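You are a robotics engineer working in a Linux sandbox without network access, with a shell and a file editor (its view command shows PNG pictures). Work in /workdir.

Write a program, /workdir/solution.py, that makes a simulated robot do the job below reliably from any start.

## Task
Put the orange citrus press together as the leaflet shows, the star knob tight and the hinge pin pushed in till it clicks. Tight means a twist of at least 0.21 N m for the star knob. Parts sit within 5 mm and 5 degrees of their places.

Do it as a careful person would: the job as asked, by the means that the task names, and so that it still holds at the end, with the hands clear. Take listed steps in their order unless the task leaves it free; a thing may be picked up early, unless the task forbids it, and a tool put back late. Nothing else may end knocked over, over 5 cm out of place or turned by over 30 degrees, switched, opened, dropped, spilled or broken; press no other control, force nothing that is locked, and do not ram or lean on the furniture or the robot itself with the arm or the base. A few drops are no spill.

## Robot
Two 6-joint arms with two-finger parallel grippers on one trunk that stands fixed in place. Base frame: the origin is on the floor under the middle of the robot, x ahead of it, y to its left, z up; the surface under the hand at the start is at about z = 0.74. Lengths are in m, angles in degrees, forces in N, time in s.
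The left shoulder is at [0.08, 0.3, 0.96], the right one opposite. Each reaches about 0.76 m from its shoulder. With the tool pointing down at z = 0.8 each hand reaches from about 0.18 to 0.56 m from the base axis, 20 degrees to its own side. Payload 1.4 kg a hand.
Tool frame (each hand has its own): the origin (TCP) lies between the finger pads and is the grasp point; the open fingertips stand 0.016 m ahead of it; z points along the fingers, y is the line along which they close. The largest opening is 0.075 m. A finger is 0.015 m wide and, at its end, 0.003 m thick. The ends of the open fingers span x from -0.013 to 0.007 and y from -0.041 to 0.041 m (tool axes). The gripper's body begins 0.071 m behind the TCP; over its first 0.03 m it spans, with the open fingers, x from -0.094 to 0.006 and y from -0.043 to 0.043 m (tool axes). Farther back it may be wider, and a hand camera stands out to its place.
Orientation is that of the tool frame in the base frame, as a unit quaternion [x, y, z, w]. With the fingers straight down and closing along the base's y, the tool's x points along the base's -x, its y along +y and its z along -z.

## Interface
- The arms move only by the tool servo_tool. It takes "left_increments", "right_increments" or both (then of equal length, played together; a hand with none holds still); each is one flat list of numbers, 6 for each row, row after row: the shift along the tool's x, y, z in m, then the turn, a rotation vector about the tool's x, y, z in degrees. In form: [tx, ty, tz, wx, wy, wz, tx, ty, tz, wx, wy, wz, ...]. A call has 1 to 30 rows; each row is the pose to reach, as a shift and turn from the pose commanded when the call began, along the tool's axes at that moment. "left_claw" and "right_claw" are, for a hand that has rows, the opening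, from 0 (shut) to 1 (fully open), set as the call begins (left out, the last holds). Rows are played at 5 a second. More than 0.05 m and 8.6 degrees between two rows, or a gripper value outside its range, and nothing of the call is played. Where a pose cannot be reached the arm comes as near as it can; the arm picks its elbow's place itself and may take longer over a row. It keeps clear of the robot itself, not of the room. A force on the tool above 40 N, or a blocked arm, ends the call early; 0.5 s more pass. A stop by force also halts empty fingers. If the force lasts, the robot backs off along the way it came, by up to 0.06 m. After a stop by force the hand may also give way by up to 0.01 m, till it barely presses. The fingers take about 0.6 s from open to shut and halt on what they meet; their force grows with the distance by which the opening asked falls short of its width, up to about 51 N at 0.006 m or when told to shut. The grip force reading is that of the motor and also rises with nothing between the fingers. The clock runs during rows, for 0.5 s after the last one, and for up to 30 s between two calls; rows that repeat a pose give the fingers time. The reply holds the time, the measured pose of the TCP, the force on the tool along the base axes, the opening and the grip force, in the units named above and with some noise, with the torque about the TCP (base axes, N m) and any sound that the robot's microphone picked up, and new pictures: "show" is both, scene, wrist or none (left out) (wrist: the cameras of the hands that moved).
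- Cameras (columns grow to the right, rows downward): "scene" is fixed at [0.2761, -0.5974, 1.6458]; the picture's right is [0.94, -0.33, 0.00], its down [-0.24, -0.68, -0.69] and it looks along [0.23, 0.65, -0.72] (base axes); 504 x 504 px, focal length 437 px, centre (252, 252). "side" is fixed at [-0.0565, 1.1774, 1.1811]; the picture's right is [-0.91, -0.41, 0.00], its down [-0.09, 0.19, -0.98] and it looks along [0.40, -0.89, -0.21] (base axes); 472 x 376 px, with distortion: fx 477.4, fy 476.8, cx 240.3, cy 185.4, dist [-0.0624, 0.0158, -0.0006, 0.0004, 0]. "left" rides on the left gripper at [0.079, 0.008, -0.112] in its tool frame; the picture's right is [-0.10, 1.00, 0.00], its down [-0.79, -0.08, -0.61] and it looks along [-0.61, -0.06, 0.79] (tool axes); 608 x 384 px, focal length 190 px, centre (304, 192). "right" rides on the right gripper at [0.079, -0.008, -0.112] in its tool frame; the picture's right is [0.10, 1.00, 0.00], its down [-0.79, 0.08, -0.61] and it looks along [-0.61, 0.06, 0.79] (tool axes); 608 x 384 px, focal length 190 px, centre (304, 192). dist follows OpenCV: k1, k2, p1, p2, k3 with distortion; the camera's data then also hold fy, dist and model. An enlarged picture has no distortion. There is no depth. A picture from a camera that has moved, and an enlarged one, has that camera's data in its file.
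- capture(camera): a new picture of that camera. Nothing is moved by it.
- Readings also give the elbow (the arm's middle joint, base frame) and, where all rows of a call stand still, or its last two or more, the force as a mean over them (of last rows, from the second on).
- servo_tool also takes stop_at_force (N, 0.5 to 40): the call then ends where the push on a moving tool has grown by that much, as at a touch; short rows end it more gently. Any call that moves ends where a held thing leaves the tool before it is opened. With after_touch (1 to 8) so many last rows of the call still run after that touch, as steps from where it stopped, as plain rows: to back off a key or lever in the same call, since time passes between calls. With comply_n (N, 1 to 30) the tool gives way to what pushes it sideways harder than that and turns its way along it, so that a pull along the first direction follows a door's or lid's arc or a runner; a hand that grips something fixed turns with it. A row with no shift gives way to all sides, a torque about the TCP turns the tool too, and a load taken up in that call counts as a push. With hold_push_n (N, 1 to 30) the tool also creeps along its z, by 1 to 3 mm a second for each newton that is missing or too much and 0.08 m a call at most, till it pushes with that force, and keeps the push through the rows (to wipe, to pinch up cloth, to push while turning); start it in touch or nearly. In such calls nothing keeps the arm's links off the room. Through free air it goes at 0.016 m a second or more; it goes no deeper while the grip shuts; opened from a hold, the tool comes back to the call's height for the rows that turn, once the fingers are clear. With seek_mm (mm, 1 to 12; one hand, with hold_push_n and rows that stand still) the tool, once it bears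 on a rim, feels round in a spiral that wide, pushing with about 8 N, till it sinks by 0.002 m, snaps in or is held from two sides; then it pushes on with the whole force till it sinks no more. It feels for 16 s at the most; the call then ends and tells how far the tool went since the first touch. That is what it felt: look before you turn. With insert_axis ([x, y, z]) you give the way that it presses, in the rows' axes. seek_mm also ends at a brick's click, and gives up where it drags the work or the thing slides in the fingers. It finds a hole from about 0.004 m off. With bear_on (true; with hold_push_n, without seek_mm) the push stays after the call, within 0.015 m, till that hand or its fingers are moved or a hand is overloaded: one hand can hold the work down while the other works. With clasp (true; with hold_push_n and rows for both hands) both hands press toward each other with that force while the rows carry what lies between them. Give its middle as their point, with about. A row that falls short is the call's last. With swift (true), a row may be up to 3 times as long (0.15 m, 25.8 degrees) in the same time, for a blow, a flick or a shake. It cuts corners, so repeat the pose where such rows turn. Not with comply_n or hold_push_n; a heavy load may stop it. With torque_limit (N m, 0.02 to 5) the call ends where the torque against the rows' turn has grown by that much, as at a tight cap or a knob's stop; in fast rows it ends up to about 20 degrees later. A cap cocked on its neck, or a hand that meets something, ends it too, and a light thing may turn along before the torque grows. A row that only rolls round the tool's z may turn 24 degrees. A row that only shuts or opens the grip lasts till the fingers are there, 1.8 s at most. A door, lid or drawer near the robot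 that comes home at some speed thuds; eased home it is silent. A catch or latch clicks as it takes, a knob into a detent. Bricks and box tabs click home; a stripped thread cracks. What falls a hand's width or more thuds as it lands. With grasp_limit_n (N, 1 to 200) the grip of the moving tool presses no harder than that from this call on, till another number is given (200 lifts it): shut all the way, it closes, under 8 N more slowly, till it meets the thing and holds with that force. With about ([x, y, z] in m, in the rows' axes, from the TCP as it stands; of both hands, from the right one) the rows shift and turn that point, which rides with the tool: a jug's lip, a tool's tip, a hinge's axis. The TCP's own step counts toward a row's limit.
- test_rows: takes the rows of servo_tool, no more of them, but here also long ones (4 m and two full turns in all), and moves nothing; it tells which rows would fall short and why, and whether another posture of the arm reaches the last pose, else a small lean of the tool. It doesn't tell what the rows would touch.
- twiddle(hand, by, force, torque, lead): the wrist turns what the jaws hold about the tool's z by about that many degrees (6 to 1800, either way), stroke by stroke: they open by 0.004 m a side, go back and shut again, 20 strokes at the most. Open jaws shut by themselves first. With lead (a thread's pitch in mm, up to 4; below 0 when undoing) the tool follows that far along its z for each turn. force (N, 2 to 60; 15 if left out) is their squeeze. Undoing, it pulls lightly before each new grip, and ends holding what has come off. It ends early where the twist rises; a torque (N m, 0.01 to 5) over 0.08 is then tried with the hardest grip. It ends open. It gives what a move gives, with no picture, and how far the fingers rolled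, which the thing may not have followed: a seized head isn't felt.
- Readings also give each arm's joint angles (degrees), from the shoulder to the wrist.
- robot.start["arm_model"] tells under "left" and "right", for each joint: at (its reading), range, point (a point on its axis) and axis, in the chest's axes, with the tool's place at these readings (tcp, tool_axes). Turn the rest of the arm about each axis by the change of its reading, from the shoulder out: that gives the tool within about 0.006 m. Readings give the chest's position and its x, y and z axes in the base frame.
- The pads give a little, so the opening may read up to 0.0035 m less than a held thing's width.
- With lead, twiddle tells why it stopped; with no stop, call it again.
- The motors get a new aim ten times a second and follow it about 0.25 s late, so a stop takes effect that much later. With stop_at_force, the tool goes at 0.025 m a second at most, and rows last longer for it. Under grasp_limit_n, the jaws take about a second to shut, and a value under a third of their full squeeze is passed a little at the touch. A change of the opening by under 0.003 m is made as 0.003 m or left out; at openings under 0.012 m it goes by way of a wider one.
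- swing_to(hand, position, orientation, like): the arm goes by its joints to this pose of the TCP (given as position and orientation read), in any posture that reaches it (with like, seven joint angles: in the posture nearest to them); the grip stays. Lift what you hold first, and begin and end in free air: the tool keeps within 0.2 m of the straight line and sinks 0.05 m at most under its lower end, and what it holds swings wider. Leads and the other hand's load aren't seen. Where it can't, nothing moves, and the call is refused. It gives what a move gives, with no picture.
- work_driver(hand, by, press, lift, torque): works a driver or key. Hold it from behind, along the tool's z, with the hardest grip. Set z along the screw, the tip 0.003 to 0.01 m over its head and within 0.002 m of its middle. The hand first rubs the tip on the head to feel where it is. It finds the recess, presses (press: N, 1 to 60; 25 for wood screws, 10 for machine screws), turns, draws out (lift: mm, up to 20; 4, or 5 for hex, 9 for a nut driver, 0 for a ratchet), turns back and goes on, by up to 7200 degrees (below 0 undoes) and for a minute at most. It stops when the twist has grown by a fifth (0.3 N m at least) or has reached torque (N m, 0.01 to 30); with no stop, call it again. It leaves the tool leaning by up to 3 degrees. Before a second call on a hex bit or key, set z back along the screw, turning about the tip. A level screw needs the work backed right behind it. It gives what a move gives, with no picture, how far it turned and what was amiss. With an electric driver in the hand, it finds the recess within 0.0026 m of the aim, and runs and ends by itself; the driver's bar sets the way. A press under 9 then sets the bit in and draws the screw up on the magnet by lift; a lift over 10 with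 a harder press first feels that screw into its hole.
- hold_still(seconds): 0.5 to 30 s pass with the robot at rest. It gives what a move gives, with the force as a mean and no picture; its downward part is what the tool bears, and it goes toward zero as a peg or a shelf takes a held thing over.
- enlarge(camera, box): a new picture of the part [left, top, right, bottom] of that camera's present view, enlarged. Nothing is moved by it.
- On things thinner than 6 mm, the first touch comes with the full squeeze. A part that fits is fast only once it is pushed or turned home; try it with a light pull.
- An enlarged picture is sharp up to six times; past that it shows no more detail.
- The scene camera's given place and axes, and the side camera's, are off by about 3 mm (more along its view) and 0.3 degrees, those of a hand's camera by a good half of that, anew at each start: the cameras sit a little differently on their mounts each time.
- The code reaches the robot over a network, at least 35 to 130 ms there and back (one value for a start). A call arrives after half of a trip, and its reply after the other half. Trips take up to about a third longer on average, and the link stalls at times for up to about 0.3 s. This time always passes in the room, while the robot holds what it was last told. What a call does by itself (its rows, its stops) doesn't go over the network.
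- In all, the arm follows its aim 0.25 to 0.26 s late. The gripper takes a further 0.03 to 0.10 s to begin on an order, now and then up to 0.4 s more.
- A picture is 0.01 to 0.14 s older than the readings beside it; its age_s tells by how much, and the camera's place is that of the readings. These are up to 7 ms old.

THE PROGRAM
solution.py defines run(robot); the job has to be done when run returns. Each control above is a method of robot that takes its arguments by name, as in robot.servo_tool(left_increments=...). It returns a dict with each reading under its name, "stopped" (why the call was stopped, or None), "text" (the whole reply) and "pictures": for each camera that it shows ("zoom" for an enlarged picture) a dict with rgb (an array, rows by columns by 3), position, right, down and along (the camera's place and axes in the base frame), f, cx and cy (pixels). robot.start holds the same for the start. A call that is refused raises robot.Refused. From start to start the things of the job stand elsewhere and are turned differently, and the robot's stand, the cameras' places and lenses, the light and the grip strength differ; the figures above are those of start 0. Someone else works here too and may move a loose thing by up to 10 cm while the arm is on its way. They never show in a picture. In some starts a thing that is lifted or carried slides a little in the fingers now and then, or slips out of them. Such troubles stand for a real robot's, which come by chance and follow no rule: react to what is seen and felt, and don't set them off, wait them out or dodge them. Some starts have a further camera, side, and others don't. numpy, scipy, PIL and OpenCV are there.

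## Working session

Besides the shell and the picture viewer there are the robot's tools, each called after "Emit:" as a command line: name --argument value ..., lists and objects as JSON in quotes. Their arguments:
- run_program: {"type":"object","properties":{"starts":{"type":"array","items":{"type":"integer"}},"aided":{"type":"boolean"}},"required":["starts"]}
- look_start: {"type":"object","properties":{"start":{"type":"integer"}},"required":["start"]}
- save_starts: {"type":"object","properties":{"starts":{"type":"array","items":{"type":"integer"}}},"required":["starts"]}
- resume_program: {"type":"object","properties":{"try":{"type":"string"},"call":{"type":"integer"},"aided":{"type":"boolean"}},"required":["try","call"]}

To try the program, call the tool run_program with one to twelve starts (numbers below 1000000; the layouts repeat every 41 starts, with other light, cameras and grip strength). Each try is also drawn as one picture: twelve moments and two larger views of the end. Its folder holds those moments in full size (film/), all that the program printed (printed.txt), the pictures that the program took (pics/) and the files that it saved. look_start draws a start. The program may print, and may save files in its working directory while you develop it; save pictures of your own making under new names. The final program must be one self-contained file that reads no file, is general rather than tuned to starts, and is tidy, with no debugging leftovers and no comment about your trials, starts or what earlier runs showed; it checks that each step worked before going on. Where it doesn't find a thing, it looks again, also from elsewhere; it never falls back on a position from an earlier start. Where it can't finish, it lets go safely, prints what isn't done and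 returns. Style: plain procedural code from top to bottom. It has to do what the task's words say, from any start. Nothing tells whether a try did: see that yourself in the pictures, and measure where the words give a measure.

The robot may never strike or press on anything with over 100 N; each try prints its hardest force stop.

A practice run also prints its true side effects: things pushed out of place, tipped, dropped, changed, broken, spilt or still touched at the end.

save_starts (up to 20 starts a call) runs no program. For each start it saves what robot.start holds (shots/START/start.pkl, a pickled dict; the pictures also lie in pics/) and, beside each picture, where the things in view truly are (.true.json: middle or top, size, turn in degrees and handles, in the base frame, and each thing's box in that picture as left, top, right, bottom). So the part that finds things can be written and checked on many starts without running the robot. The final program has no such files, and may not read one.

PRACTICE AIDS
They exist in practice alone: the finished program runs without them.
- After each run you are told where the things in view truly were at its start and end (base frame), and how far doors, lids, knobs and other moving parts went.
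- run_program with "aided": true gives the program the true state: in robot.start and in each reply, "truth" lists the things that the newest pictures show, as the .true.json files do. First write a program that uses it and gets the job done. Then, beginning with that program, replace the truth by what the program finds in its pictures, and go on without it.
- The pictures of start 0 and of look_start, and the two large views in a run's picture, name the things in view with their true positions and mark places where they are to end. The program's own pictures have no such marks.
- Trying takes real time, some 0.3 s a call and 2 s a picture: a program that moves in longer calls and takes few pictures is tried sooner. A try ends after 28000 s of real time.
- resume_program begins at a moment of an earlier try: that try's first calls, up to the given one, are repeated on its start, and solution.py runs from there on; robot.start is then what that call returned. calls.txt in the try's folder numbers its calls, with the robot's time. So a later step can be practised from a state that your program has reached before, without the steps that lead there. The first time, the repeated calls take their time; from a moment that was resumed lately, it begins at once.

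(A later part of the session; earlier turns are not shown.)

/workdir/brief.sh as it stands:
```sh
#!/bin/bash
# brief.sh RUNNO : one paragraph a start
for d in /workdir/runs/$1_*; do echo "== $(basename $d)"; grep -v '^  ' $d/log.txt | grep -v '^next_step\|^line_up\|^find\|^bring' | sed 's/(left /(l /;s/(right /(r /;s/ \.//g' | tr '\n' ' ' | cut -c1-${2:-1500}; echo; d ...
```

```bash
cd /workdir && ./brief.sh 015 2600
```

```text
== 015_start10
survey(ring) #2 move_stand() #26 take(l stand lean30 w20) #26 move_stand() #53 take(l stand lean20 w20) #53 move_stand() #77 take(l stand lean20 w20) #77 move_stand() #109 take(l stand lean10 w20) #109 take(l ring lean4 w14) #158 TROUBLE the ring arm is not where it was recover() #160 survey(ring) #162 take(l ring lean30 w33) #168 put_down(l ring) #181 take(l ring lean4 w14) #190 slide_in(l ring) #214 leave(l ring 0) #218 take(r funnel lean45 w5) #222 slide_in(r funnel) #254 wiggle_in(r funnel 0.022 0.011 0.002) #268 leave(r funnel 0) #272 take(l cone lean35 w49) #276 slide_in(l cone) #302 leave(l cone 0) #306 take(l head lean0 w33) #310 slide_in(l head) #330 leave(l head) #334 take(l knob lean0 w29) #338 screw_down(left) #356 take(l lever lean50 w11) #383 put_down(l lever) #395 take(l lever lean20 w11) #404 slide_in(l lever) #439 wiggle_in(l lever 0.023 0.012 0.0015) #439 TROUBLE the stand is not where it was recover() #441 survey(lever) #444 put_aside(l lever) #449 put_down(l lever) #449 take(l lever lean10 w11) #459 slide_in(l lever) #489 wiggle_in(l lever 0.023 0.012 0.0015) #489 leave(l lever) #493 take(l pin lean10 w22) #497 slide_in(l pin 0.011) #516 wiggle_in(l pin 0.039 0.028 0.002) #526 wiggle_in(l pin 0.039 0.028 0.003) #536 TROUBLE the hinge pin is not in the fingers as it was recover() #540 slide_in(l pin 0.011) #550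 wiggle_in(l pin 0.039 0.028 0.002) #562 wiggle_in(l pin 0.039 0.028 0.003) #579 TROUBLE the hinge pin is not in the fingers as it was recover() #583 put_aside(l pin) #586 put_down(l pin) #586 take(l pin lean10 w22) #595 slide_in(l pin 0.011) #615 wiggle_in(l pin 0.039 0.028 0.002) #626 wiggle_in(l pin 0.039 0.028 0.003) #639 wiggle_in(l pin 0.039 0.028 0.002) #650 TROUBLE the hinge pin is not in the fingers as it was recover() #654 slide_in(l pin 0.011) #667 wiggle_in(l pin 0.039 0.028 0.002) #676 wiggle_in(l pin 0.039 0.028 0.003) #693 wiggle_in(l pin 0.039 0.028 0.002) #706 TROUBLE the hinge pin does not go in recover() #718 END calls 723 real 3057s cpu 122s fitted ['ring', 'funnel', 'cone', 'head', 'knob', 'lever'] 

== 015_start12
survey(ring) #2 move_stand() #18 take(l stand lean0 w20) #18 take(l ring lean4 w14) #53 slide_in(l ring) #83 leave(l ring 0) #87 take(r funnel lean55 w5) #91 slide_in(r funnel) #115 wiggle_in(r funnel 0.022 0.011 0.002) #136 leave(r funnel 0) #140 take(l cone lean40 w49) #144 slide_in(l cone) #164 leave(l cone 0) #168 take(l head lean10 w33) #172 put_down(l head) #180 take(l head lean30 w33) #188 slide_in(l head) #216 leave(l head 0) #220 TROUBLE no hand can take the star knob and bring it on recover() #224 TROUBLE no hand can take the star knob and bring it on recover() #226 TROUBLE no hand can take the star knob and bring it on recover() #228 TROUBLE no hand can take the star knob and bring it on recover() #230 TROUBLE no hand can take the star knob and bring it on recover() #232 TROUBLE no hand can take the star knob and bring it on recover() #234 END calls 237 real 660s cpu 93s fitted ['ring', 'funnel', 'cone', 'head'] 

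== 015_start14
survey(ring) #2 move_stand() #20 take(l stand lean10 w20) #20 move_stand() #56 take(l stand lean0 w20) #56 take(l ring lean4 w14) #87 slide_in(l ring) #107 leave(l ring 0) #111 take(r funnel lean40 w5) #115 slide_in(r funnel) #141 wiggle_in(r funnel 0.022 0.011 0.002) #161 leave(r funnel 0) #165 take(l cone lean30 w49) #169 slide_in(l cone) #188 leave(l cone 0) #192 take(l head lean0 w33) #196 slide_in(l head) #212 leave(l head) #216 take(l knob lean0 w29) #220 TROUBLE the star knob is not where it was recover() #234 survey(knob) #236 take(l knob lean0 w29) #241 TROUBLE the star knob is not where it was recover() #256 survey(knob) #258 take(l knob lean0 w29) #263 screw_down(left) #283 take(l lever lean20 w11) #339 slide_in(l lever) #363 wiggle_in(l lever 0.023 0.012 0.0015) #363 wiggle_in(l lever 0.023 0.012 0.002) #373 leave(l lever) #377 take(r pin lean10 w22) #381 put_down(r pin) #392 take(l pin lean0 w22) #400 slide_in(l pin 0.011) #419 wiggle_in(l pin 0.039 0.028 0.002) #428 wiggle_in(l pin 0.039 0.028 0.003) #440 wiggle_in(l pin 0.039 0.028 0.002) #450 TROUBLE the hinge pin does not go in recover() #461 slide_in(l pin 0.011) #471 wiggle_in(l pin 0.039 0.028 0.002) #479 wiggle_in(l pin 0.039 0.028 0.003) #489 wiggle_in(l pin 0.039 0.028 0.002) #500 TROUBLE the hinge pin does not go in recover() #513 put_aside(l pin) #516 put_down(l pin) #516 take(l pin lean0 w22) #524 slide_in(l pin 0.011) #542 wiggle_in(l pin 0.039 0.028 0.002) #553 wiggle_in(l pin 0.039 0.028 0.003) #567 wiggle_in(l pin 0.039 0.028 0.002) #576 TROUBLE the hinge pin does not go in recover() #585 slide_in(l pin 0.011) #595 wiggle_in(l pin 0.039 0.028 0.002) #608 wiggle_in(l pin 0.039 0.028 0.003) #618 wiggle_in(l pin 0.039 0.028 0.002) #627 TROUBLE the hinge pin does not go in recover()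 #639 END calls 644 real 2830s cpu 122s fitted ['ring', 'funnel', 'cone', 'head', 'knob', 'lever'] 

== 015_start2
survey(ring) #2 move_stand() #21 take(l stand lean10 w20) #21 move_stand() #55 take(l stand lean0 w20) #55 take(r ring lean15 w33) #90 put_down(r ring) #104 take(l ring lean4 w14) #113 slide_in(l ring) #138 leave(l ring 0) #142 take(r funnel lean65 w5) #146 slide_in(r funnel) #185 leave(r funnel 0) #189 take(l cone lean25 w49) #193 slide_in(l cone) #215 leave(l cone 0) #219 take(l head lean0 w33) #223 slide_in(l head) #246 leave(l head) #250 take(r knob lean15 w32) #254 put_down(r knob) #265 take(l knob lean0 w29) #273 screw_down(left) #295 TROUBLE the star knob is not where it was recover() #298 survey(knob) #300 TROUBLE no hand can take the star knob and bring it on recover() #315 TROUBLE no hand can take the star knob and bring it on recover() #315 TROUBLE no hand can take the star knob and bring it on recover() #315 TROUBLE no hand can take the star knob and bring it on recover() #315 TROUBLE no hand can take the star knob and bring it on recover() #315 END calls 315 real 890s cpu 114s fitted ['ring', 'funnel', 'cone', 'head'] 

== 015_start22
survey(ring) #2 move_stand() #20 take(l stand lean30 w20) #20 move_stand() #63 take(l stand lean0 w20) #63 take(l ring lean4 w14) #97 slide_in(l ring) #120 leave(l ring 0) #124 take(r funnel lean50 w5) #128 slide_in(r funnel) #157 leave(r funnel 0) #161 take(l cone lean40 w49) #165 slide_in(l cone) #187 leave(l cone 0) #191 take(l head lean10 w33) #195 put_down(l head) #204 take(l head lean20 w33) #213 slide_in(l head) #242 leave(l head) #246 take(r knob lean0 w29) #250 put_down(r knob) #262 take(l knob lean0 w29) #271 screw_down(left) #291 TROUBLE the star knob does not screw down recover() #357 take(l knob lean0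 w29) #359 screw_down(left) #364 take(r lever lean45 w21) #377 put_down(r lever) #390 take(l lever lean20 w11) #399 slide_in(l lever) #434 wiggle_in(l lever 0.023 0.012 0.0015) #434 leave(l lever 0) #438 take(l pin lean0 w22) #442 put_down(l pin) #453 take(l pin lean10 w22) #462 slide_in(l pin 0.011) #475 wiggle_in(l pin 0.039 0.028 0.002) #487 wiggle_in(l pin 0.039 0.028 0.003) #496 wiggle_in(l pin 0.039 0.028 0.002) #508 TROUBLE the hinge pin does not go in recover() #520 put_aside(l pin) #523 put_down(l pin) #523 take(l pin lean10 w22) #531 slide_in(l pin 0.011) #554 wiggle_in(l pin 0.039 0.028 0.002) #566 wiggle_in(l pin 0.039 0.028 0.003) #582 wiggle_in(l pin 0.039 0.028 0.002) #595 TROUBLE the hinge pin does not go in recover() #608 slide_in(l pin 0.011) #619 leave(l pin 0.01632) #623 click_pin() #627 heard: snap TROUBLE the hinge pin is not where it was recover() #638 survey(pin) #640 TROUBLE the hinge pin is nowhere to be seen recover() #679 survey(pin) #679 TROUBLE no hand can take the hinge pin and bring it on recover() #708 END calls 708 real 3322s cpu 129s fitted ['ring', 'funnel', 'cone', 'head', 'knob', 'lever'] 

== 015_start3
survey(ring) #2 move_stand() #21 take(l stand lean20 w20) #21 TROUBLE no hand can take the ring arm and bring it on recover() #51 TROUBLE no hand can take the ring arm and bring it on recover() #53 TROUBLE no hand can take the ring arm and bring it on recover() #55 TROUBLE no hand can take the ring arm and bring it on recover() #57 TROUBLE no hand can take the ring arm and bring it on recover() #59 TROUBLE no hand can take the ring arm and bring it on recover() #61 END calls 64 real 194s cpu 48s fitted [] 

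== 015_start6
survey(ring) #2 move_stand() #19 take(l stand lean30 w20) #19 TROUBLE the stand is not where it was recover() #21 survey(ring) #23 move_stand() #29 take(l stand lean20 w20) #29 move_stand() #73 take(l stand lean0 w20) #73 take(l ring lean4 w14) #105 slide_in(l ring) #124 leave(l ring) #128 take(r funnel lean55 w5) #132 slide_in(r funnel) #162 wiggle_in(r funnel 0.022 0.011 0.002) #179 wiggle_in(r funnel 0.022 0.011 0.003) #199 wiggle_in(r funnel 0.022 0.011 0.002) #215 TROUBLE the funnel does not go in recover() #234 put_aside(r funnel) #237 put_down(r funnel) #237 take(l funnel lean25 w5) #245 slide_in(l funnel) #272 leave(l funnel 0) #276 take(l cone lean40 w49) #280 slide_in(l cone) #294 leave(l cone 0) #298 take(l head lean10 w33) #302 put_down(l head) #310 take(l head lean20 w33) #318 slide_in(l head) #339 leave(l head) #343 take(l knob lean0 w29) #347 screw_down(left) #368 TROUBLE the star knob is not where it was recover() #371 survey(knob) #373 TROUBLE no hand can take the star knob and bring it on recover() #396 TROUBLE no hand can take the star knob and bring it on recover() #396 TROUBLE no hand can take the star knob and bring it on recover() #396 END calls 396 real 1092s cpu 95s fitted ['ring', 'funnel', 'cone', 'head'] 

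== 015_start8
survey(ring) #2 move_stand() #25 take(l stand lean10 w20) #25 take(l ring lean4 w14) #49 TROUBLE the ring arm is not where it was recover() #51 survey(ring) #53 take(l ring lean4 w14) #59 slide_in(l ring) #87 leave(l ring 0) #91 take(l funnel lean45 w5) #95 slide_in(l funnel) #120 wiggle_in(l funnel 0.022 0.011 0.002) #136 leave(l funnel 0) #140 take(l cone lean30 w49) #144 slide_in(l cone) #166 leave(l cone 0) #170 take(l head lean0 w33) #174 slide_in(l head) #192 leave(l head) #196 take(l knob lean0 w29) #200 screw_down(left) #217 TROUBLE the star knob is not where it was recover() #220 survey(knob) #222 TROUBLE no hand can take the star knob and bring it on recover() #237 TROUBLE no hand can take the star knob and bring it on recover() #237 TROUBLE no hand can take the star knob and bring it on recover() #237 TROUBLE no hand can take the star knob and bring it on recover() #237 END calls 237 real 642s cpu 97s fitted ['ring', 'funnel', 'cone', 'head'] 
```

```bash
cd /workdir && for s in 8 6 2; do echo == $s; awk '/^take\(left knob/{p=1} p{print} /^survey\(knob/{if(p)exit}' runs/015_start$s/log.txt | cut -c1-190 | tail -n 32; done
```

```text
== 8
  #210 s l n3 12 off [-0.4  0.6 -1.1] 0.3 F[-3 -2 -2] w30.8 
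line_up(left knob . 0.015) #210
  m196 #211 l knob ok sc0.69 ev7 su1 co0.95 len59 d[ 0.6 -0.1 -0.6][-0.3  0.1 -0.4] 0.0s
  m197 #211 l knob~ ok sc0.70 ev8 su0 co0.95 len59 d[ 0.7 -0.2 -0.7][-0.8 -0.  -1. ] 0.1s
    learn m196 err [-3.   4.9 -1.8] off 14.7 0.4 0.6
  m198 #211 l head ok sc0.49 ev7 su1 co0.96 len92 d[-0.9  1.2  0.5][-0.1  0.4 -0.2] 0.1s
    learn m198 err [-3.4  4.1 -0.1] off -0.0 0.5 0.3
  #212 s l n1  off [ 0.4 -1.7 -0.5] 0.2 F[0 1 0] w30.8 
  #213 s l n1  off [-0.4 -0.2 -0.7] 0.2 F[3 0 1] w30.8 
  #214 s l n1  off [ 1.  -0.4  0.1] 0.1 F[2 0 1] w30.8 
  #215 s l n1  off [0.4 0.1 0. ] 0.0 F[ 2 -1 -1] w30.8 
   EXTRA stopped in row 6 (left hand) the force on the tool changed by as much as was asked; the commanded pose now lies on the row's line, as far along as the tool got
  #216 s l n6 8 off [-1.3 -0.   3. ] 0.1 F[-1 -1  0] w30.8 stopped in row 6 (left hand): the force on the tool changed by as much as was asked; the commanded pose now lies on the row's line,
  m199 #217 l knob ok sc0.76 ev9 su0 co0.96 len60 d[ 0.2 -0.1 -0.3][-0.2  0.1 -0.1] 0.0s
  m200 #217 l knob~ ok sc0.76 ev9 su0 co0.96 len60 d[ 0.3 -0.2 -0.4][-0.5  0.  -0.2] 0.2s
    learn m199 err [-2.2  3.5 -1.4] off 10.2 0.6 0.2
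  m201 #217 l head ok sc0.45 ev5 su0 co1.00 len73 d[-0.1  0.2  0.1][-0.1  0.2 -0.1] 0.0s
    learn m201 err [-3.4  4.1 -0.1] off -0.0 0.6 0.3
screw_down(left) #217
   EXTRA heard thud, thud
   twiddle the grip shut on nothing 100.0 0.007
  #219 s l n3 on w=50  off [ 1.4  0.1 -0.2] 0.1 F[-1  0  0] w50.5 
  m202 #220 l head ok sc0.48 ev15 su1 co0.99 len194 d[-0.1 -0.1 -0.9][ 0.4 -0.   0.1] 0.1s
    learn m202 err [-3.3  4.  -0.2] off -0.1 0.5 0.2
  m203 #220 l knob NO sc0.08 ev-2 su0 co0.04 len101 d[-0.5  0.2 -0.3][-0.5 -0.   1.7] 0.2s
  m204 #220 l knob~ NO sc0.07 ev-6 su4 co0.06 len97 d[ 6.8  1.7 -4. ][-7.9  7.1 -8.5] 0.2s
TROUBLE the star knob is not where it was
recover() #220
  #221 s l n3 on w=50  off [ 1.4  0.1 -0.2] 0.1 F[-1 -1 -1] w50.5 
  #222 s l n6  off [ 0.6  1.4 -1. ] 0.9 F[-2 -1 -2] w50.5 
next_step() #222
survey(knob) #222
== 6
  m346 #360 l head ok sc0.65 ev9 su2 co1.00 len91 d[-2.5 -0.1  0. ][-0.3  0.6 -0.4] 0.1s
    learn m346 err [ 4.5  0.5 -1.1] off -0.9 0.9 0.8
  #361 s l n1  off [-0.1  0.8 -1.4] 0.2 F[ 4 -1  1] w30.8 
  #362 s l n1  off [-0.3 -0.1 -0.8] 0.2 F[ 0  0 -2] w30.8 
  #363 s l n1  off [ 0.9 -0.4  0.2] 0.2 F[1 1 0] w30.8 
  #364 s l n1  off [-0.3 -0.3  0.8] 0.4 F[2 0 0] w30.8 
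  m347 #365 l knob ok sc0.75 ev8 su0 co0.98 len57 d[ 0.2 -0.1 -0.3][ 0.1 -0.  -0.1] 0.0s
  m348 #365 l knob~ ok sc0.75 ev9 su0 co0.98 len58 d[ 0.3 -0.1 -0.4][ 0.  -0.3 -0.4] 0.2s
    learn m347 err [ 5.9 -0.4 -3. ] off 15.5 1.0 0.3
  m349 #365 l head ok sc0.52 ev8 su0 co1.00 len95 d[-0.1 -0.1  0.1][-0.3  0.  -0.2] 0.0s
    learn m349 err [ 4.5  0.4 -1.1] off -0.9 0.9 0.8
  #366 s l n1  off [-0.1  0.3 -0.2] 0.3 F[-1  0 -2] w30.8 
  #367 s l n6 8 off [-0.6 -0.2  1.6] 0.3 F[-2  0  4] w30.8 
  m350 #368 l knob ok sc0.77 ev9 su0 co0.99 len57 d[ 0.3 -0.  -0.2][-0.1 -0.4  0.1] 0.0s
  m351 #368 l knob~ ok sc0.78 ev9 su0 co0.99 len58 d[ 0.4 -0.1 -0.4][-0.2 -0.6  0.3] 0.1s
    learn m350 err [ 5.4  0.2 -3. ] off 8.6 0.7 0.1
  m352 #368 l head ok sc0.44 ev4 su1 co0.99 len80 d[ 0.1  0.3 -0. ][-0.3 -0.1 -0.1] 0.0s
    learn m352 err [ 4.5  0.5 -1. ] off -0.9 0.9 0.7
screw_down(left) #368
   EXTRA heard thud
   twiddle the grip shut on nothing 110.0 0.0072
  #370 s l n3 on w=50  off [0.1 0.  0. ] 0.0 F[0 0 0] w49.8 
  m353 #371 l head ok sc0.38 ev9 su2 co0.97 len185 d[-1.5 -1.1  0.4][0.2 0.4 0.2] 0.1s
    learn m353 err [ 4.5  0.1 -1. ] off -0.8 0.9 0.8
  m354 #371 l knob NO sc0.09 ev-2 su1 co0.00 len95 d[0.3 0.2 1.1][0.6 0.3 6.8] 0.2s
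  m355 #371 l knob~ NO sc0.04 ev-5 su2 co0.00 len96 d[1.3 2.7 0.9][11.4 16.  -3.7] 0.2s
TROUBLE the star knob is not where it was
recover() #371
  #372 s l n3 on w=50  off [0.1 0.  0. ] 0.0 F[0 0 0] w49.8 
  #373 s l n6  off [-0.4  0.  -0.9] 0.4 F[-2  0 -1] w49.8 
next_step() #373
survey(knob) #373
== 2
    learn m246 err [ 3.5 -1.4  0.6] off 0.4 0.5 0.7
  #289 s l n1  off [ 0.3 -0.7 -0.6] 0.5 F[2 0 2] w30.8 
  #290 s l n1  off [ 0.1 -0.1 -0.5] 0.4 F[2 0 1] w30.8 
  m247 #291 l knob ok sc0.70 ev9 su0 co0.97 len65 d[ 0.2 -0.  -0.3][0.1 0.2 0. ] 0.0s
  m248 #291 l knob~ ok sc0.71 ev9 su0 co0.98 len63 d[ 0.3 -0.  -0.5][-0.2  0.3 -0.2] 0.1s
    learn m247 err [ 4.3 -0.3 -1.9] off 14.3 0.4 0.7
  m249 #291 l head NO sc0.51 ev2 su7 co0.97 len95 d[ 0.1  0.9 -0.4][-0.4 -0.  -0. ] 0.0s
  m250 #291 l head ok sc0.52 ev8 su0 co0.97 len92 d[-0.1  1.2 -0.1][-0.2  0.   0.2] 0.2s
    learn m250 err [ 3.4 -0.1  0.6] off 0.3 0.4 0.6
  #292 s l n1  off [-0.4 -0.1 -0.7] 0.5 F[ 2 -1  1] w30.8 
  #293 s l n1  off [0.2 0.1 0.1] 0.5 F[-2 -1 -1] w30.8 
   EXTRA stopped in row 6 (left hand) the force on the tool changed by as much as was asked; the commanded pose now lies on the row's line, as far along as the tool got
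  #294 s l n6 8 off [-0.4  0.3  3. ] 0.3 F[-1  0  0] w30.8 stopped in row 6 (left hand): the force on the tool changed by as much as was asked; the commanded pose now lies on the row's line,
  m251 #295 l knob ok sc0.72 ev9 su0 co0.99 len67 d[ 0.2 -0.1 -0.2][-0.  -0.2  0.2] 0.0s
  m252 #295 l knob~ ok sc0.74 ev10 su0 co0.97 len68 d[ 0.4 -0.1 -0.3][-0.2 -0.6  0.2] 0.1s
    learn m251 err [ 4.4 -0.3 -1.3] off 10.0 0.8 0.1
  m253 #295 l head ok sc0.48 ev6 su0 co1.00 len80 d[-0.1  0.1  0.2][-0.  -0.1 -0. ] 0.0s
    learn m253 err [ 3.4 -0.   0.6] off 0.4 0.4 0.6
screw_down(left) #295
   EXTRA heard thud
   twiddle the grip shut on nothing 110.0 0.0073
  #297 s l n3 on w=50  off [0. 0. 0.] 0.0 F[1 1 0] w49.6 
  m254 #298 l head ok sc0.41 ev10 su3 co0.98 len200 d[-2.2 -2.  -0.4][0.1 0.5 0.1] 0.1s
    learn m254 err [ 3.5 -1.   0.6] off 0.4 0.4 0.5
  m255 #298 l knob NO sc0.16 ev-1 su1 co0.00 len96 d[ 0.9  0.7 -1. ][-0.6  0.2 -2.2] 0.2s
  m256 #298 l knob~ NO sc0.19 ev-0 su1 co0.04 len101 d[ 3.   2.7 -3.4][ 1.  -5.7 -7.4] 0.2s
TROUBLE the star knob is not where it was
recover() #298
  #299 s l n3 on w=50  off [0. 0. 0.] 0.0 F[0 0 0] w49.6 
  #300 s l n6  off [ 0.7  0.4 -0.6] 0.2 F[-3  0 -2] w49.6 
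next_step() #300
survey(knob) #300
```

View /workdir/runs/015_start8/film.png

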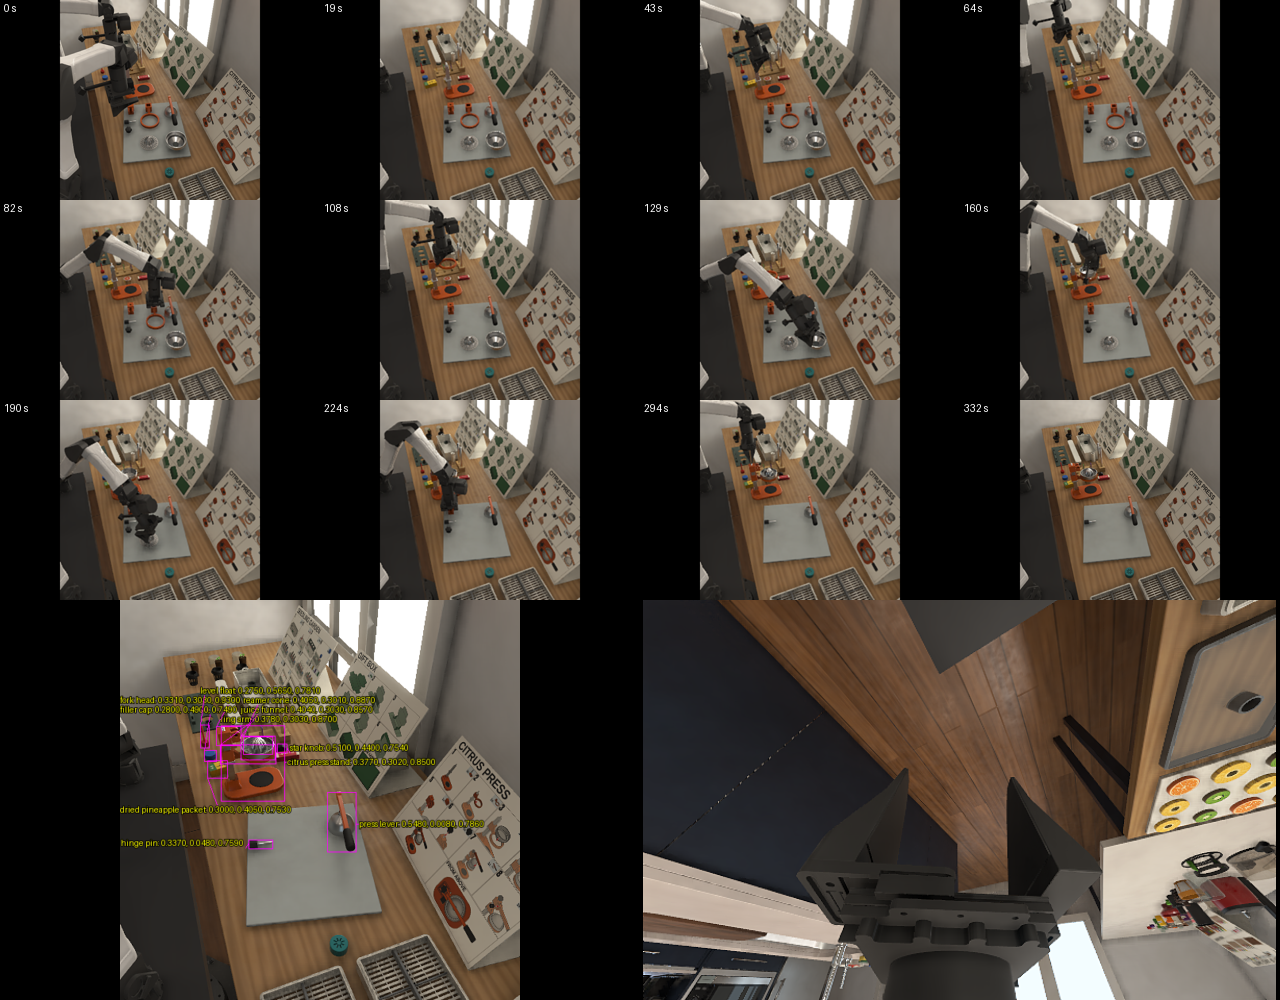

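```bash
cd /workdir && cat src/z_knob.py; grep -v '^  m\|^    learn' runs/014_*/log.txt | cut -c1-220 | head -60; for s in 10 14 22; do echo == $s;  awk '/^screw_down/{p=1} p{print} /^take\(.* lever/{if(p)exit}' runs/015_start$s/log.txt | grep 'twiddle\|learn.*off\|EXTRA\|TROUBLE' | grep -v 'off -\?0\.[0-9] 0\.[0-9] 0' | cut -c1-150; done
```

```text
def brief(r, hand):
    return ' '.join('%s=%s' % (k.replace(hand + '_', ''), r[k]) for k in r if k in ('time_s', 'stopped', 'fingers rolled', 'strokes', hand + '_position', hand + '_ft_torque', hand + '_gripper_width', hand + '_gripper_force', hand + '_joint angles') or (k not in DBG['keys'] and k not in ('pictures','truth')))
def screw_on(hand, turned):
    glide(hand, tool_for('knob', turned, MOUTH['knob'] - 0.007), 0.06, stop_at_force=8)
    look_at_fit(hand, 'knob')
    log(brief(world['reply'], hand))
    for k in range(9):
        reply = note(world['robot'].twiddle(hand=hand, by=360, force=15, torque=0.3, lead=1.25))
        world['aim'][hand] = world['reading'][hand]
        log(brief(reply, hand), '|', reply['text'].split('chest axes')[1].split('\n', 1)[1].replace('\n', ' ; '))
        believe('knob', inv(where('stand')) @ moved(place_of('knob') @ turned, 0.003 * UP), spread((0.0005, 0.0005, 0.003), (1, 1, 20)), 'stand')
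        view = photograph(hand, corners('knob'), 0.025)
        measure(view, 'head'); measure(view, 'knob'); log('   knob yaw', wrap(yaw_of(world['value']['knob']), 60))
        if reply['stopped']:
            break
    # own stroke
    T = place_of('knob') @ turned @ inv(inv(grasps_of('knob')[0]['T']))
    grip(hand, 0.05)
    ks = [where('knob') @ S @ grasps_of('knob')[0]['T'] for S in SYMMETRY['knob']]
    T = min(ks, key=lambda T: abs(arm_joints(hand, T)[0][5] + 50))
    glide(hand, T, 1.0); settle(hand, T)
    grip(hand, 0)
    for k in range(14):
        r = servo(hand, [world['aim'][hand] @ turn('z', 3)] * 3, onward=True)
        log('    tq', r[hand + '_ft_torque'], 'roll', r[hand + '_joint angles'][-1], 'lag', rotvec(inv(world['reading'][hand]) @ world['aim'][hand]), r[hand + '_gripper_force'], 'crack' in r['text'])
        if abs(r[hand + '_ft_torque'][2]) > 0.4: break
    leave(hand, 'knob', turned)
    raise SystemError('done')
next_step() #168
take(left knob lean0 w29) #168
  #169 s l n15 w=49  off [0.1 2.2 2.2] 0.2 F[-3  2  1] w48.6 
  #171 s l n1  off [-0.8 -0.5 -0.4] 0.3 F[-4  3  0] w48.6 
  #173 s l n5 20 off [-1.6  0.5  0.1] 0.3 F[0 0 1] w48.6 
  #174 s l n1  off [-0.3  0.  -0.7] 0.2 F[ 2 -1  1] w48.6 
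  #175 s l n3 on w=0  off [ 0.2  0.3 -1.1] 0.1 F[ 0 -1  0] w30.8 
  #176 s l n5  off [ 1.4  0.7 -3. ] 0.3 F[ 0  0 -2] w30.8 
bring(left knob) #177
  #178 s l n17  off [-2.7  1.3  0.5] 0.4 F[0 0 2] w30.8 
  #179 s l n3 12 off [ 0.4 -1.7  1.8] 0.3 F[-1  1  1] w30.8 
line_up(left knob . 0.015) #179
  #181 s l n1  off [-0.2  0.4 -0.9] 0.3 F[2 0 0] w30.8 
  #182 s l n1  off [ 0.   0.4 -0.5] 0.3 F[ 0 -1 -2] w30.8 
  #183 s l n1  off [ 1.4 -0.6  0.2] 0.4 F[-3  1 -2] w30.8 
  #184 s l n1  off [0.5 0.1 0. ] 0.2 F[3 1 0] w30.8 
  #186 s l n1  off [-0.6 -0.   0.8] 0.2 F[0 0 0] w30.8 
  #187 s l n1  off [-0.1 -0.6  0.2] 0.2 F[0 0 1] w30.8 
   EXTRA stopped in row 6 (left hand) the force on the tool changed by as much as was asked; the commanded pose now lies on the row's line, as far along as the tool got
  #188 s l n7 8 off [-1.6 -0.2  5. ] 0.2 F[-4 -1 -1] w30.8 stopped in row 6 (left hand): the force on the tool changed by as much as was asked; the commanded pose now lies on the row's line, as far along as the tool got
stopped=stopped in row 6 (left hand): the force on the tool changed by as much as was asked; the commanded pose now lies on the row's line, as far along as the tool got time_s=229.7 position=[0.3018, 0.2959, 0.9767] ft_t
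   EXTRA fingers rolled 360.0
   EXTRA strokes 4
stopped=None time_s=259.4 position=[0.3046, 0.2954, 0.9757] mean force=[-2.67, 0.55, -1.93] ft_torque=[-0.03, -0.04, -0.02] gripper_width=0.0483 gripper_force=0.1 joint angles=[0.8, 2.2, 0.0, 103.1, 73.2, 90.4, 3.1] righ
   knob yaw 2.9757647901835966
   EXTRA fingers rolled 360.0
   EXTRA strokes 4
stopped=None time_s=290.2 position=[0.3049, 0.2956, 0.9732] mean force=[1.89, 0.35, 0.5] ft_torque=[-0.04, 0.03, 0.03] gripper_width=0.0483 gripper_force=0.1 joint angles=[0.8, 2.2, 0.0, 103.6, 72.6, 90.7, 4.1] right_mea
   knob yaw 6.391555276549994
   EXTRA fingers rolled 360.0
   EXTRA strokes 4
stopped=None time_s=327.3 position=[0.3043, 0.2959, 0.9715] mean force=[-1.62, 0.24, -1.73] ft_torque=[0.01, -0.03, 0.01] gripper_width=0.0729 gripper_force=0.0 joint angles=[0.9, 1.6, 0.0, 104.5, 71.7, 91.4, 5.3] right_
   knob yaw 10.532325263334911
   EXTRA fingers rolled 360.0
   EXTRA strokes 4
stopped=None time_s=359.6 position=[0.3049, 0.2956, 0.9703] mean force=[-2.68, 0.45, -1.26] ft_torque=[-0.03, -0.02, 0.04] gripper_width=0.0486 gripper_force=0.1 joint angles=[1.2, 1.2, 0.0, 105.2, 71.0, 92.0, 6.6] right
   knob yaw 17.68233827478305
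   EXTRA fingers rolled 360.0
   EXTRA strokes 4
stopped=None time_s=391.7 position=[0.3051, 0.2956, 0.9684] mean force=[1.39, 0.32, 0.42] ft_torque=[-0.07, 0.0, 0.0] gripper_width=0.0475 gripper_force=0.1 joint angles=[1.1, 0.6, 0.0, 106.1, 69.9, 92.2, 7.8] right_mean
   knob yaw -23.405029804482933
   EXTRA fingers rolled 360.0
   EXTRA strokes 4
stopped=None time_s=422.4 position=[0.3061, 0.2952, 0.9669] mean force=[-2.9, 0.41, -1.31] ft_torque=[-0.03, -0.03, 0.04] gripper_width=0.0424 gripper_force=0.1 joint angles=[1.2, 0.9, 0.0, 106.2, 69.6, 92.4, 8.9] right_
   knob yaw -22.419266705404997
   EXTRA fingers rolled 164.0
   EXTRA strokes 4
stopped=the twist at the wrist rose to the torque asked for time_s=449.0 position=[0.3064, 0.2977, 0.9663] mean force=[1.0, 0.41, 0.63] ft_torque=[0.02, -0.04, 0.02] gripper_width=0.0435 gripper_force=0.1 joint angles=[-
   knob yaw -18.10229442078405
  #204 s l n3 on w=50  off [0.  0.1 0. ] 0.2 F[-1  0  0] w50.5 
  #205 s l n6  off [ 0.9  0.1 -0.4] 0.4 F[-3  1 -2] w50.5 
  #206 s l n1  off [0.2 0.8 0.4] 0.3 F[-3 -1 -2] w50.5 
  #207 s l n1  off [0.  0.1 0. ] 0.2 F[2 0 1] w50.5 
  #208 s l n3 on w=0  off [-0.2 -0.2 -0.2] 0.3 F[1 2 2] w30.8 
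  #209 s l n3 on  off [-0.4 -0.6 -0.6] 2.2 F[-4  1  0] w30.8 
    tq [-0.25, -0.26, 0.48] roll 36.8 lag [ 0.1 -0.1  2.2] 58.9 False
leave(left knob .) #209
  #210 s l n4 on  off [0.2 1.  0.1] 0.3 F[ 0 -2  1] w30.8 
  #211 s l n3 on w=43  off [-0.2  1.7  0.3] 0.2 F[ 1 -1  1] w42.9 
  #212 s l n5  off [-1.6 -1.  -1.8] 0.4 F[ 0  0 -3] w42.9 
== 10
   twiddle None 500.0 0.0724
    learn m311 err [ 2.1  2.7 -1.9] off 4.6 0.4 0.6
   twiddle the twist at the wrist rose to the torque asked for 306.0 0.0751
    learn m314 err [ 2.5  2.7 -0.6] off 4.9 0.4 0.5
   twiddle the twist at the wrist rose to the torque asked for 309.0 0.0745
    learn m317 err [ 2.8  2.9 -1.1] off 3.5 0.4 0.3
   twiddle the twist at the wrist rose to the torque asked for 343.0 0.0748
    learn m320 err [2.5 2.6 0.7] off 3.3 0.2 0.2
   twiddle the grip shut on nothing 301.0 0.0371
    learn m324 err [3.3 3.  0.2] off 1.8 3.9 0.3
   twiddle the twist at the wrist rose to the torque asked for 121.0 0.0751
== 14
   EXTRA stops so far 1
   twiddle the grip shut on nothing 60.0 0.0004
   EXTRA stops so far 1
    learn m262 err [ 1.1  4.3 -3.3] off 4.2 0.7 1.2
   EXTRA stops so far 1
   EXTRA stops so far 1
   EXTRA stops so far 1
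   EXTRA stops so far 1
   twiddle None 370.0 0.0749
   EXTRA stops so far 1
    learn m265 err [-0.1  3.  -2.7] off 3.8 0.7 0.5
   EXTRA stops so far 1
   EXTRA stops so far 1
   EXTRA stops so far 1
   EXTRA stops so far 1
   twiddle the jaws are shut, and hold nothing 0.0 0.0
   EXTRA stops so far 1
    learn m267 err [ 0.5  3.3 -0.4] off -0.2 0.3 1.0
    learn m268 err [ 0.7  2.7 -3.1] off 3.4 0.9 0.8
   EXTRA stops so far 1
   EXTRA stops so far 1
   twiddle None 500.0 0.0628
   EXTRA stops so far 1
    learn m270 err [ 0.4  3.4 -0.3] off -0.1 0.1 1.0
    learn m271 err [ 0.9  3.  -3.3] off 1.3 0.6 0.5
   EXTRA stops so far 1
   EXTRA stops so far 1
   EXTRA stops so far 1
   twiddle None 430.0 0.0749
   EXTRA stops so far 1
   EXTRA stops so far 1
   EXTRA stops so far 1
   EXTRA stops so far 1
   twiddle None 430.0 0.0749
   EXTRA stops so far 1
    learn m277 err [-0.2  3.  -2.5] off -1.0 0.6 0.2
   EXTRA stops so far 1
   EXTRA stops so far 1
   EXTRA stops so far 1
   twiddle None 430.0 0.0745
   EXTRA stops so far 1
    learn m280 err [-0.2  3.1 -3.1] off -2.6 0.4 0.1
   EXTRA stops so far 1
   EXTRA stops so far 1
   EXTRA stops so far 1
   twiddle the grip shut on nothing 60.0 0.0203
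   EXTRA stops so far 1
    learn m284 err [ 1.5  4.8 -3.8] off -4.3 1.8 1.6
   EXTRA stops so far 1
   EXTRA stops so far 1
   EXTRA stops so far 1
   EXTRA stops so far 1
   EXTRA stops so far 1
   twiddle the grip shut on nothing 26.0 0.0
   EXTRA stops so far 1
    learn m286 err [ 0.3  2.5 -1.5] off -1.9 0.6 0.3
   EXTRA stops so far 1
   EXTRA stops so far 1
   EXTRA stops so far 1
   twiddle the grip shut on nothing 0.0 0.0187
   EXTRA stops so far 1
    learn m289 err [ 0.7  2.6 -1.8] off -2.3 0.5 0.3
   EXTRA stops so far 1
   EXTRA stops so far 1
   twiddle the twist at the wrist rose to the torque asked for 99.0 0.0749
   EXTRA stops so far 1
    learn m292 err [ 0.9  3.5 -1.6] off -2.1 0.6 0.4
   EXTRA stops so far 1
== 22
   twiddle None 245.0 0.075
    learn m254 err [ 4.9  1.7 -1.7] off 5.0 0.4 0.4
   twiddle None 302.0 0.0744
    learn m257 err [ 4.8  1.5 -1.9] off 3.7 0.3 0.2
   twiddle the grip shut on nothing 277.0 0.0298
    learn m260 err [ 5.   2.  -1.7] off 3.0 0.5 0.2
   twiddle None 123.0 0.0747
    learn m263 err [ 4.6  1.5 -2.4] off 2.3 0.2 0.3
   twiddle the arm has no room for the strokes 335.0 0.0276
   twiddle the grip shut on nothing 110.0 0.0329
   twiddle the grip shut on nothing 120.0 0.0347
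   twiddle None 229.0 0.075
   twiddle the arm has no room for the strokes 113.0 0.0291
   twiddle the grip shut on nothing 111.0 0.0375
   twiddle the grip shut on nothing 120.0 0.0298
    learn m284 err [ 5.3  1.4 -1.7] off -1.0 0.4 0.3
   twiddle the jaws are shut, and hold nothing 0.0 0.031
TROUBLE the star knob does not screw down
   twiddle None 48.0 0.075
    learn m292 err [ 4.9  1.  -3.2] off -2.6 0.2 0.6
   twiddle the arm has no room for the strokes 35.0 0.0453
    learn m295 err [ 4.8  1.1 -1. ] off -1.3 0.3 0.6
   twiddle the twist at the wrist rose to the torque asked for 41.0 0.0456
    learn m298 err [ 4.9  1.  -1.5] off -1.8 0.3 0.5
```

```bash
cd /workdir && awk '/^take\(left pin/{p=1} p{print}' runs/015_start14/log.txt | grep -v 'EXTRA\|^  m.*~' | cut -c1-130 | sed -n 20,112p
```

```text
  #415 s l n2 12 off [-0.3 -0.  -0.1] 0.2 F[ 2 -3  0] w21.5 
line_up(left pin . 0.04) #415
  m345 #416 l pin ok sc0.54 ev11 su0 co1.00 len118 d[-0.   0.  -0.2][-0.2  0.2  0.3] 0.0s
    learn m345 err [-0.2  2.6 -1.1] off 40.9 0.2 0.5
  m347 #416 l head ok sc0.62 ev16 su1 co0.95 len147 d[ 1.4  0.2 -0.3][-0.1 -0.  -0.7] 0.2s
    learn m347 err [-0.1  2.4  0. ] off 0.1 0.3 0.8
  #417 s l n1  off [-0.4 -0.5  0.2] 0.1 F[ 3 -3  0] w21.5 
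  #418 s l n1  off [-0.2  0.1 -0.6] 0.2 F[ 2 -2  1] w21.5 
  m348 #419 l pin ok sc0.54 ev11 su0 co1.00 len117 d[-0.2  0.  -0.3][-0.1  0.   0.2] 0.0s
    learn m348 err [-0.5  2.8 -0.1] off 39.6 0.3 0.1
  m350 #419 l head ok sc0.54 ev13 su1 co1.00 len140 d[-0.1  0.3  0.5][ 0.  -0.1 -0.1] 0.0s
    learn m350 err [-0.1  2.4  0.1] off 0.1 0.3 0.8
slide_in(left pin . 0.011) #419
  #420 s l n7 14 off [-0.7 -0.5 -0.9] 0.3 F[ 2 -2  0] w21.5 
  m351 #421 l pin ok sc0.56 ev9 su0 co1.00 len87 d[-0.1  0.1 -0. ][ 0.  -0.  -0.1] 0.0s
    learn m351 err [-0.5  3.5 -0.5] off 27.9 0.6 0.2
  m353 #421 l head ok sc0.44 ev13 su1 co0.95 len194 d[0.  0.5 0.2][ 0.2  0.  -0.2] 0.0s
    learn m353 err [-0.2  2.5  0. ] off 0.1 0.3 0.8
  #422 s l n7 14 off [ -0.6 -11.2   0. ] 2.7 F[ 0 -7  4] w21.5 
  m354 #423 l pin ok sc0.67 ev9 su0 co1.00 len73 d[-0.1  0.1  0.1][ 0.1 -0.6 -0.1] 0.0s
    learn m354 err [-1.   4.8 -1.3] off 21.6 0.7 2.2
  m356 #423 l head ok sc0.46 ev5 su10 co0.92 len187 d[-0.4  2.1  0.7][-0.1 -0.1 -0.1] 0.0s
    learn m356 err [-0.3  2.6 -0. ] off 0.1 0.3 0.8
  #424 s l n5 on  off [ 0.4 -2.5 -0.2] 0.3 F[-1  1 -1] w21.5 
  #425 s l n5  off [-0.4  1.3  0.5] 0.6 F[-2  4 -2] w21.5 
line_up(left pin . 0.04) #425
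  m357 #426 l pin ok sc0.51 ev9 su1 co0.92 len111 d[0.2 0.1 0.1][-0.1 -0.1  0.4] 0.0s
    learn m357 err [-0.3  0.2 -2. ] off 39.4 0.5 2.2
  m359 #426 l head NO sc0.08 ev-4 su1 co0.95 len168 d[ 0.1 -0.7 -0.1][-0.1 -0.   0.1] 0.0s
  m360 #426 l head ok sc0.46 ev13 su0 co0.99 len176 d[ 0.2 -2.5 -0.4][-0.1 -0.  -0.6] 0.2s
    learn m360 err [-0.1  0.1 -0.2] off 0.1 0.3 0.8
  #427 s l n3  off [-0.1 -0.1 -0.4] 0.2 F[-1  3 -2] w21.5 
  m361 #428 l pin ok sc0.56 ev12 su0 co1.00 len116 d[0.1 0.  0.1][-0.  -0.   0.1] 0.0s
    learn m361 err [-0.3  0.1 -1.3] off 39.8 0.4 0.2
  m363 #428 l head ok sc0.59 ev16 su0 co0.99 len146 d[-0.3  0.1  0.3][ 0.  -0.1  0.1] 0.0s
    learn m363 err [-0.2  0.1 -0.1] off 0.1 0.3 0.8
wiggle_in(left pin . 0.039 0.028 0.002) #428
  #429 s l n30 16 off [-0.3 -1.5 -1.2] 0.9 F[0 0 0] w21.5 
  m364 #430 l pin ok sc0.56 ev9 su0 co1.00 len92 d[-0.2  0.  -0.2][ 0.  -0.   0.1] 0.0s
    learn m364 err [ 0.   1.9 -1. ] off 29.1 0.9 0.8
  m366 #430 l head ok sc0.45 ev6 su7 co0.95 len172 d[0.3 1.4 0.4][-0.1  0.   0.2] 0.0s
    learn m366 err [-0.2  0.4 -0. ] off 0.1 0.3 0.8
  #431 s l n7 14 off [ -0.7 -10.    0.3] 2.6 F[ 0 -8  6] w21.5 
  m367 #432 l pin ok sc0.71 ev10 su0 co1.00 len71 d[-0.1 -0.   0. ][ 0.1 -0.2 -0.2] 0.0s
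    learn m367 err [-0.9  3.3 -1. ] off 19.9 0.5 2.5
  m369 #432 l head NO sc-0.02 ev-9 su1 co0.84 len188 d[-0.3  0.7  0.6][-0.  -0.1  0.1] 0.0s
  m370 #432 l head ok sc0.44 ev13 su1 co0.89 len190 d[-0.1  2.7  0.7][-0.1 -0.1  0.3] 0.2s
    learn m370 err [-0.4  3.1  0.2] off 0.1 0.3 0.8
  #433 s l n4 on  off [-0.3 -2.3 -0.3] 0.5 F[ 0 -1 -1] w21.5 
  #434 s l n5  off [-0.7  3.4  0.2] 0.6 F[-2  2 -1] w21.5 
line_up(left pin . 0.04) #434
  m371 #435 l pin ok sc0.49 ev9 su0 co1.00 len106 d[-0.  0. -0.][ 0.1 -0.5 -0.2] 0.0s
    learn m371 err [-0.7 -0.4 -1.9] off 37.4 1.3 2.2
  m373 #435 l head NO sc0.03 ev-6 su0 co0.95 len192 d[ 0.3 -0.3  0. ][ 0.1  0.  -0.1] 0.0s
  m374 #435 l head ok sc0.44 ev12 su0 co0.95 len176 d[ 0.2 -3.6 -0.4][ 0.1  0.1 -0.5] 0.2s
    learn m374 err [-0.2 -0.5  0. ] off 0.1 0.3 0.8
  #436 s l n3  off [ 1.4 -1.  -0.4] 0.2 F[-2  3 -1] w21.5 
  #437 s l n1  off [-0.1 -0.5 -0.1] 0.2 F[ 2 -2  0] w21.5 
  m375 #438 l pin ok sc0.52 ev10 su1 co1.00 len119 d[0.3 0.1 0.3][-0.   0.2  0.3] 0.0s
    learn m375 err [-1.4  0.  -1.5] off 40.2 0.8 0.2
  m377 #438 l head ok sc0.57 ev15 su1 co0.97 len148 d[-0.4  0.3  0.2][-0.  -0.   0.1] 0.0s
    learn m377 err [-0.3 -0.4  0.1] off 0.1 0.3 0.8
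  #439 s l n1  off [-0.9  0.3 -0.8] 0.4 F[ 3 -2  0] w21.5 
  #440 s l n1  off [ 0.5 -0.2  0.4] 0.3 F[-1  3 -2] w21.5 
wiggle_in(left pin . 0.039 0.028 0.003) #440
  #441 s l n30 16 off [ 0.1 -1.1 -0.4] 0.6 F[-2  0 -3] w21.5 
  m378 #442 l pin ok sc0.56 ev9 su0 co1.00 len91 d[-0.1 -0.1 -0.1][ 0.1 -0.2 -0.1] 0.0s
    learn m378 err [ 0.5  1.4 -1. ] off 28.9 0.2 0.5
  m380 #442 l head ok sc0.50 ev10 su5 co0.97 len181 d[0.5 1.5 0.2][-0.1  0.   0.1] 0.0s
    learn m380 err [-0.2 -0.1  0.1] off 0.1 0.3 0.8
  #443 s l n7 14 off [ -0.6 -10.3  -0.2] 2.7 F[ 0 -7  6] w21.5 
  m381 #444 l pin ok sc0.68 ev9 su0 co1.00 len66 d[-0.2  0.  -0. ][ 0.  -0.4 -0.2] 0.0s
    learn m381 err [-0.9  2.2 -1.4] off 20.5 0.5 2.5
  m383 #444 l head NO sc-0.01 ev-9 su2 co0.84 len195 d[-0.2  0.8  0.7][-0.  -0.1 -0. ] 0.0s
  m384 #444 l head ok sc0.42 ev13 su0 co0.90 len193 d[-0.1  2.5  0.3][-0.1 -0.1  0.3] 0.2s
    learn m384 err [-0.4  2.5  0.3] off 0.1 0.3 0.8
  #445 s l n5 on  off [ 0.  -2.1 -0.2] 0.3 F[ 1 -1  1] w21.5 
  #446 s l n5  off [-0.8  3.3 -0.2] 1.0 F[-1  3 -1] w21.5 
line_up(left pin . 0.04) #446
  m385 #447 l pin ok sc0.51 ev9 su0 co1.00 len106 d[0.1 0.  0.1][ 0.1 -0.4 -0. ] 0.0s
    learn m385 err [-0.8 -0.7 -1.4] off 37.1 1.3 1.4
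  m387 #447 l head NO sc0.01 ev-7 su0 co0.95 len177 d[ 0.2 -0.3  0. ][-0.1  0.1 -0.1] 0.0s
  m388 #447 l head ok sc0.45 ev13 su0 co0.94 len181 d[-0.  -3.3  0.2][-0.   0.1 -0.3] 0.2s
    learn m388 err [-0.4 -0.9  0.3] off 0.1 0.3 0.8
  #448 s l n2  off [-0.  -0.4  0.3] 0.3 F[-3  2 -2] w21.5 
  m389 #449 l pin ok sc0.53 ev11 su0 co1.00 len115 d[ 0.2 -0.   0.2][ 0.1 -0.   0.3] 0.0s
    learn m389 err [-0.5 -0.8 -1.9] off 39.7 1.0 0.3
  m391 #449 l head ok sc0.52 ev15 su0 co0.99 len160 d[0.1 0.2 0.2][-0.  -0.1  0. ] 0.0s
    learn m391 err [-0.3 -0.9  0.4] off 0.1 0.3 0.8
  #450 s l n1  off [ 0.4  0.2 -0.7] 0.3 F[0 1 0] w21.5 
wiggle_in(left pin . 0.039 0.028 0.002) #450
  #451 s l n30 16 off [-0.3 -2.2 -0.8] 0.6 F[ 3 -3  0] w21.5 
  m392 #452 l pin ok sc0.57 ev9 su0 co1.00 len90 d[-0.2  0.  -0. ][ 0.  -0.4 -0. ] 0.0s
```

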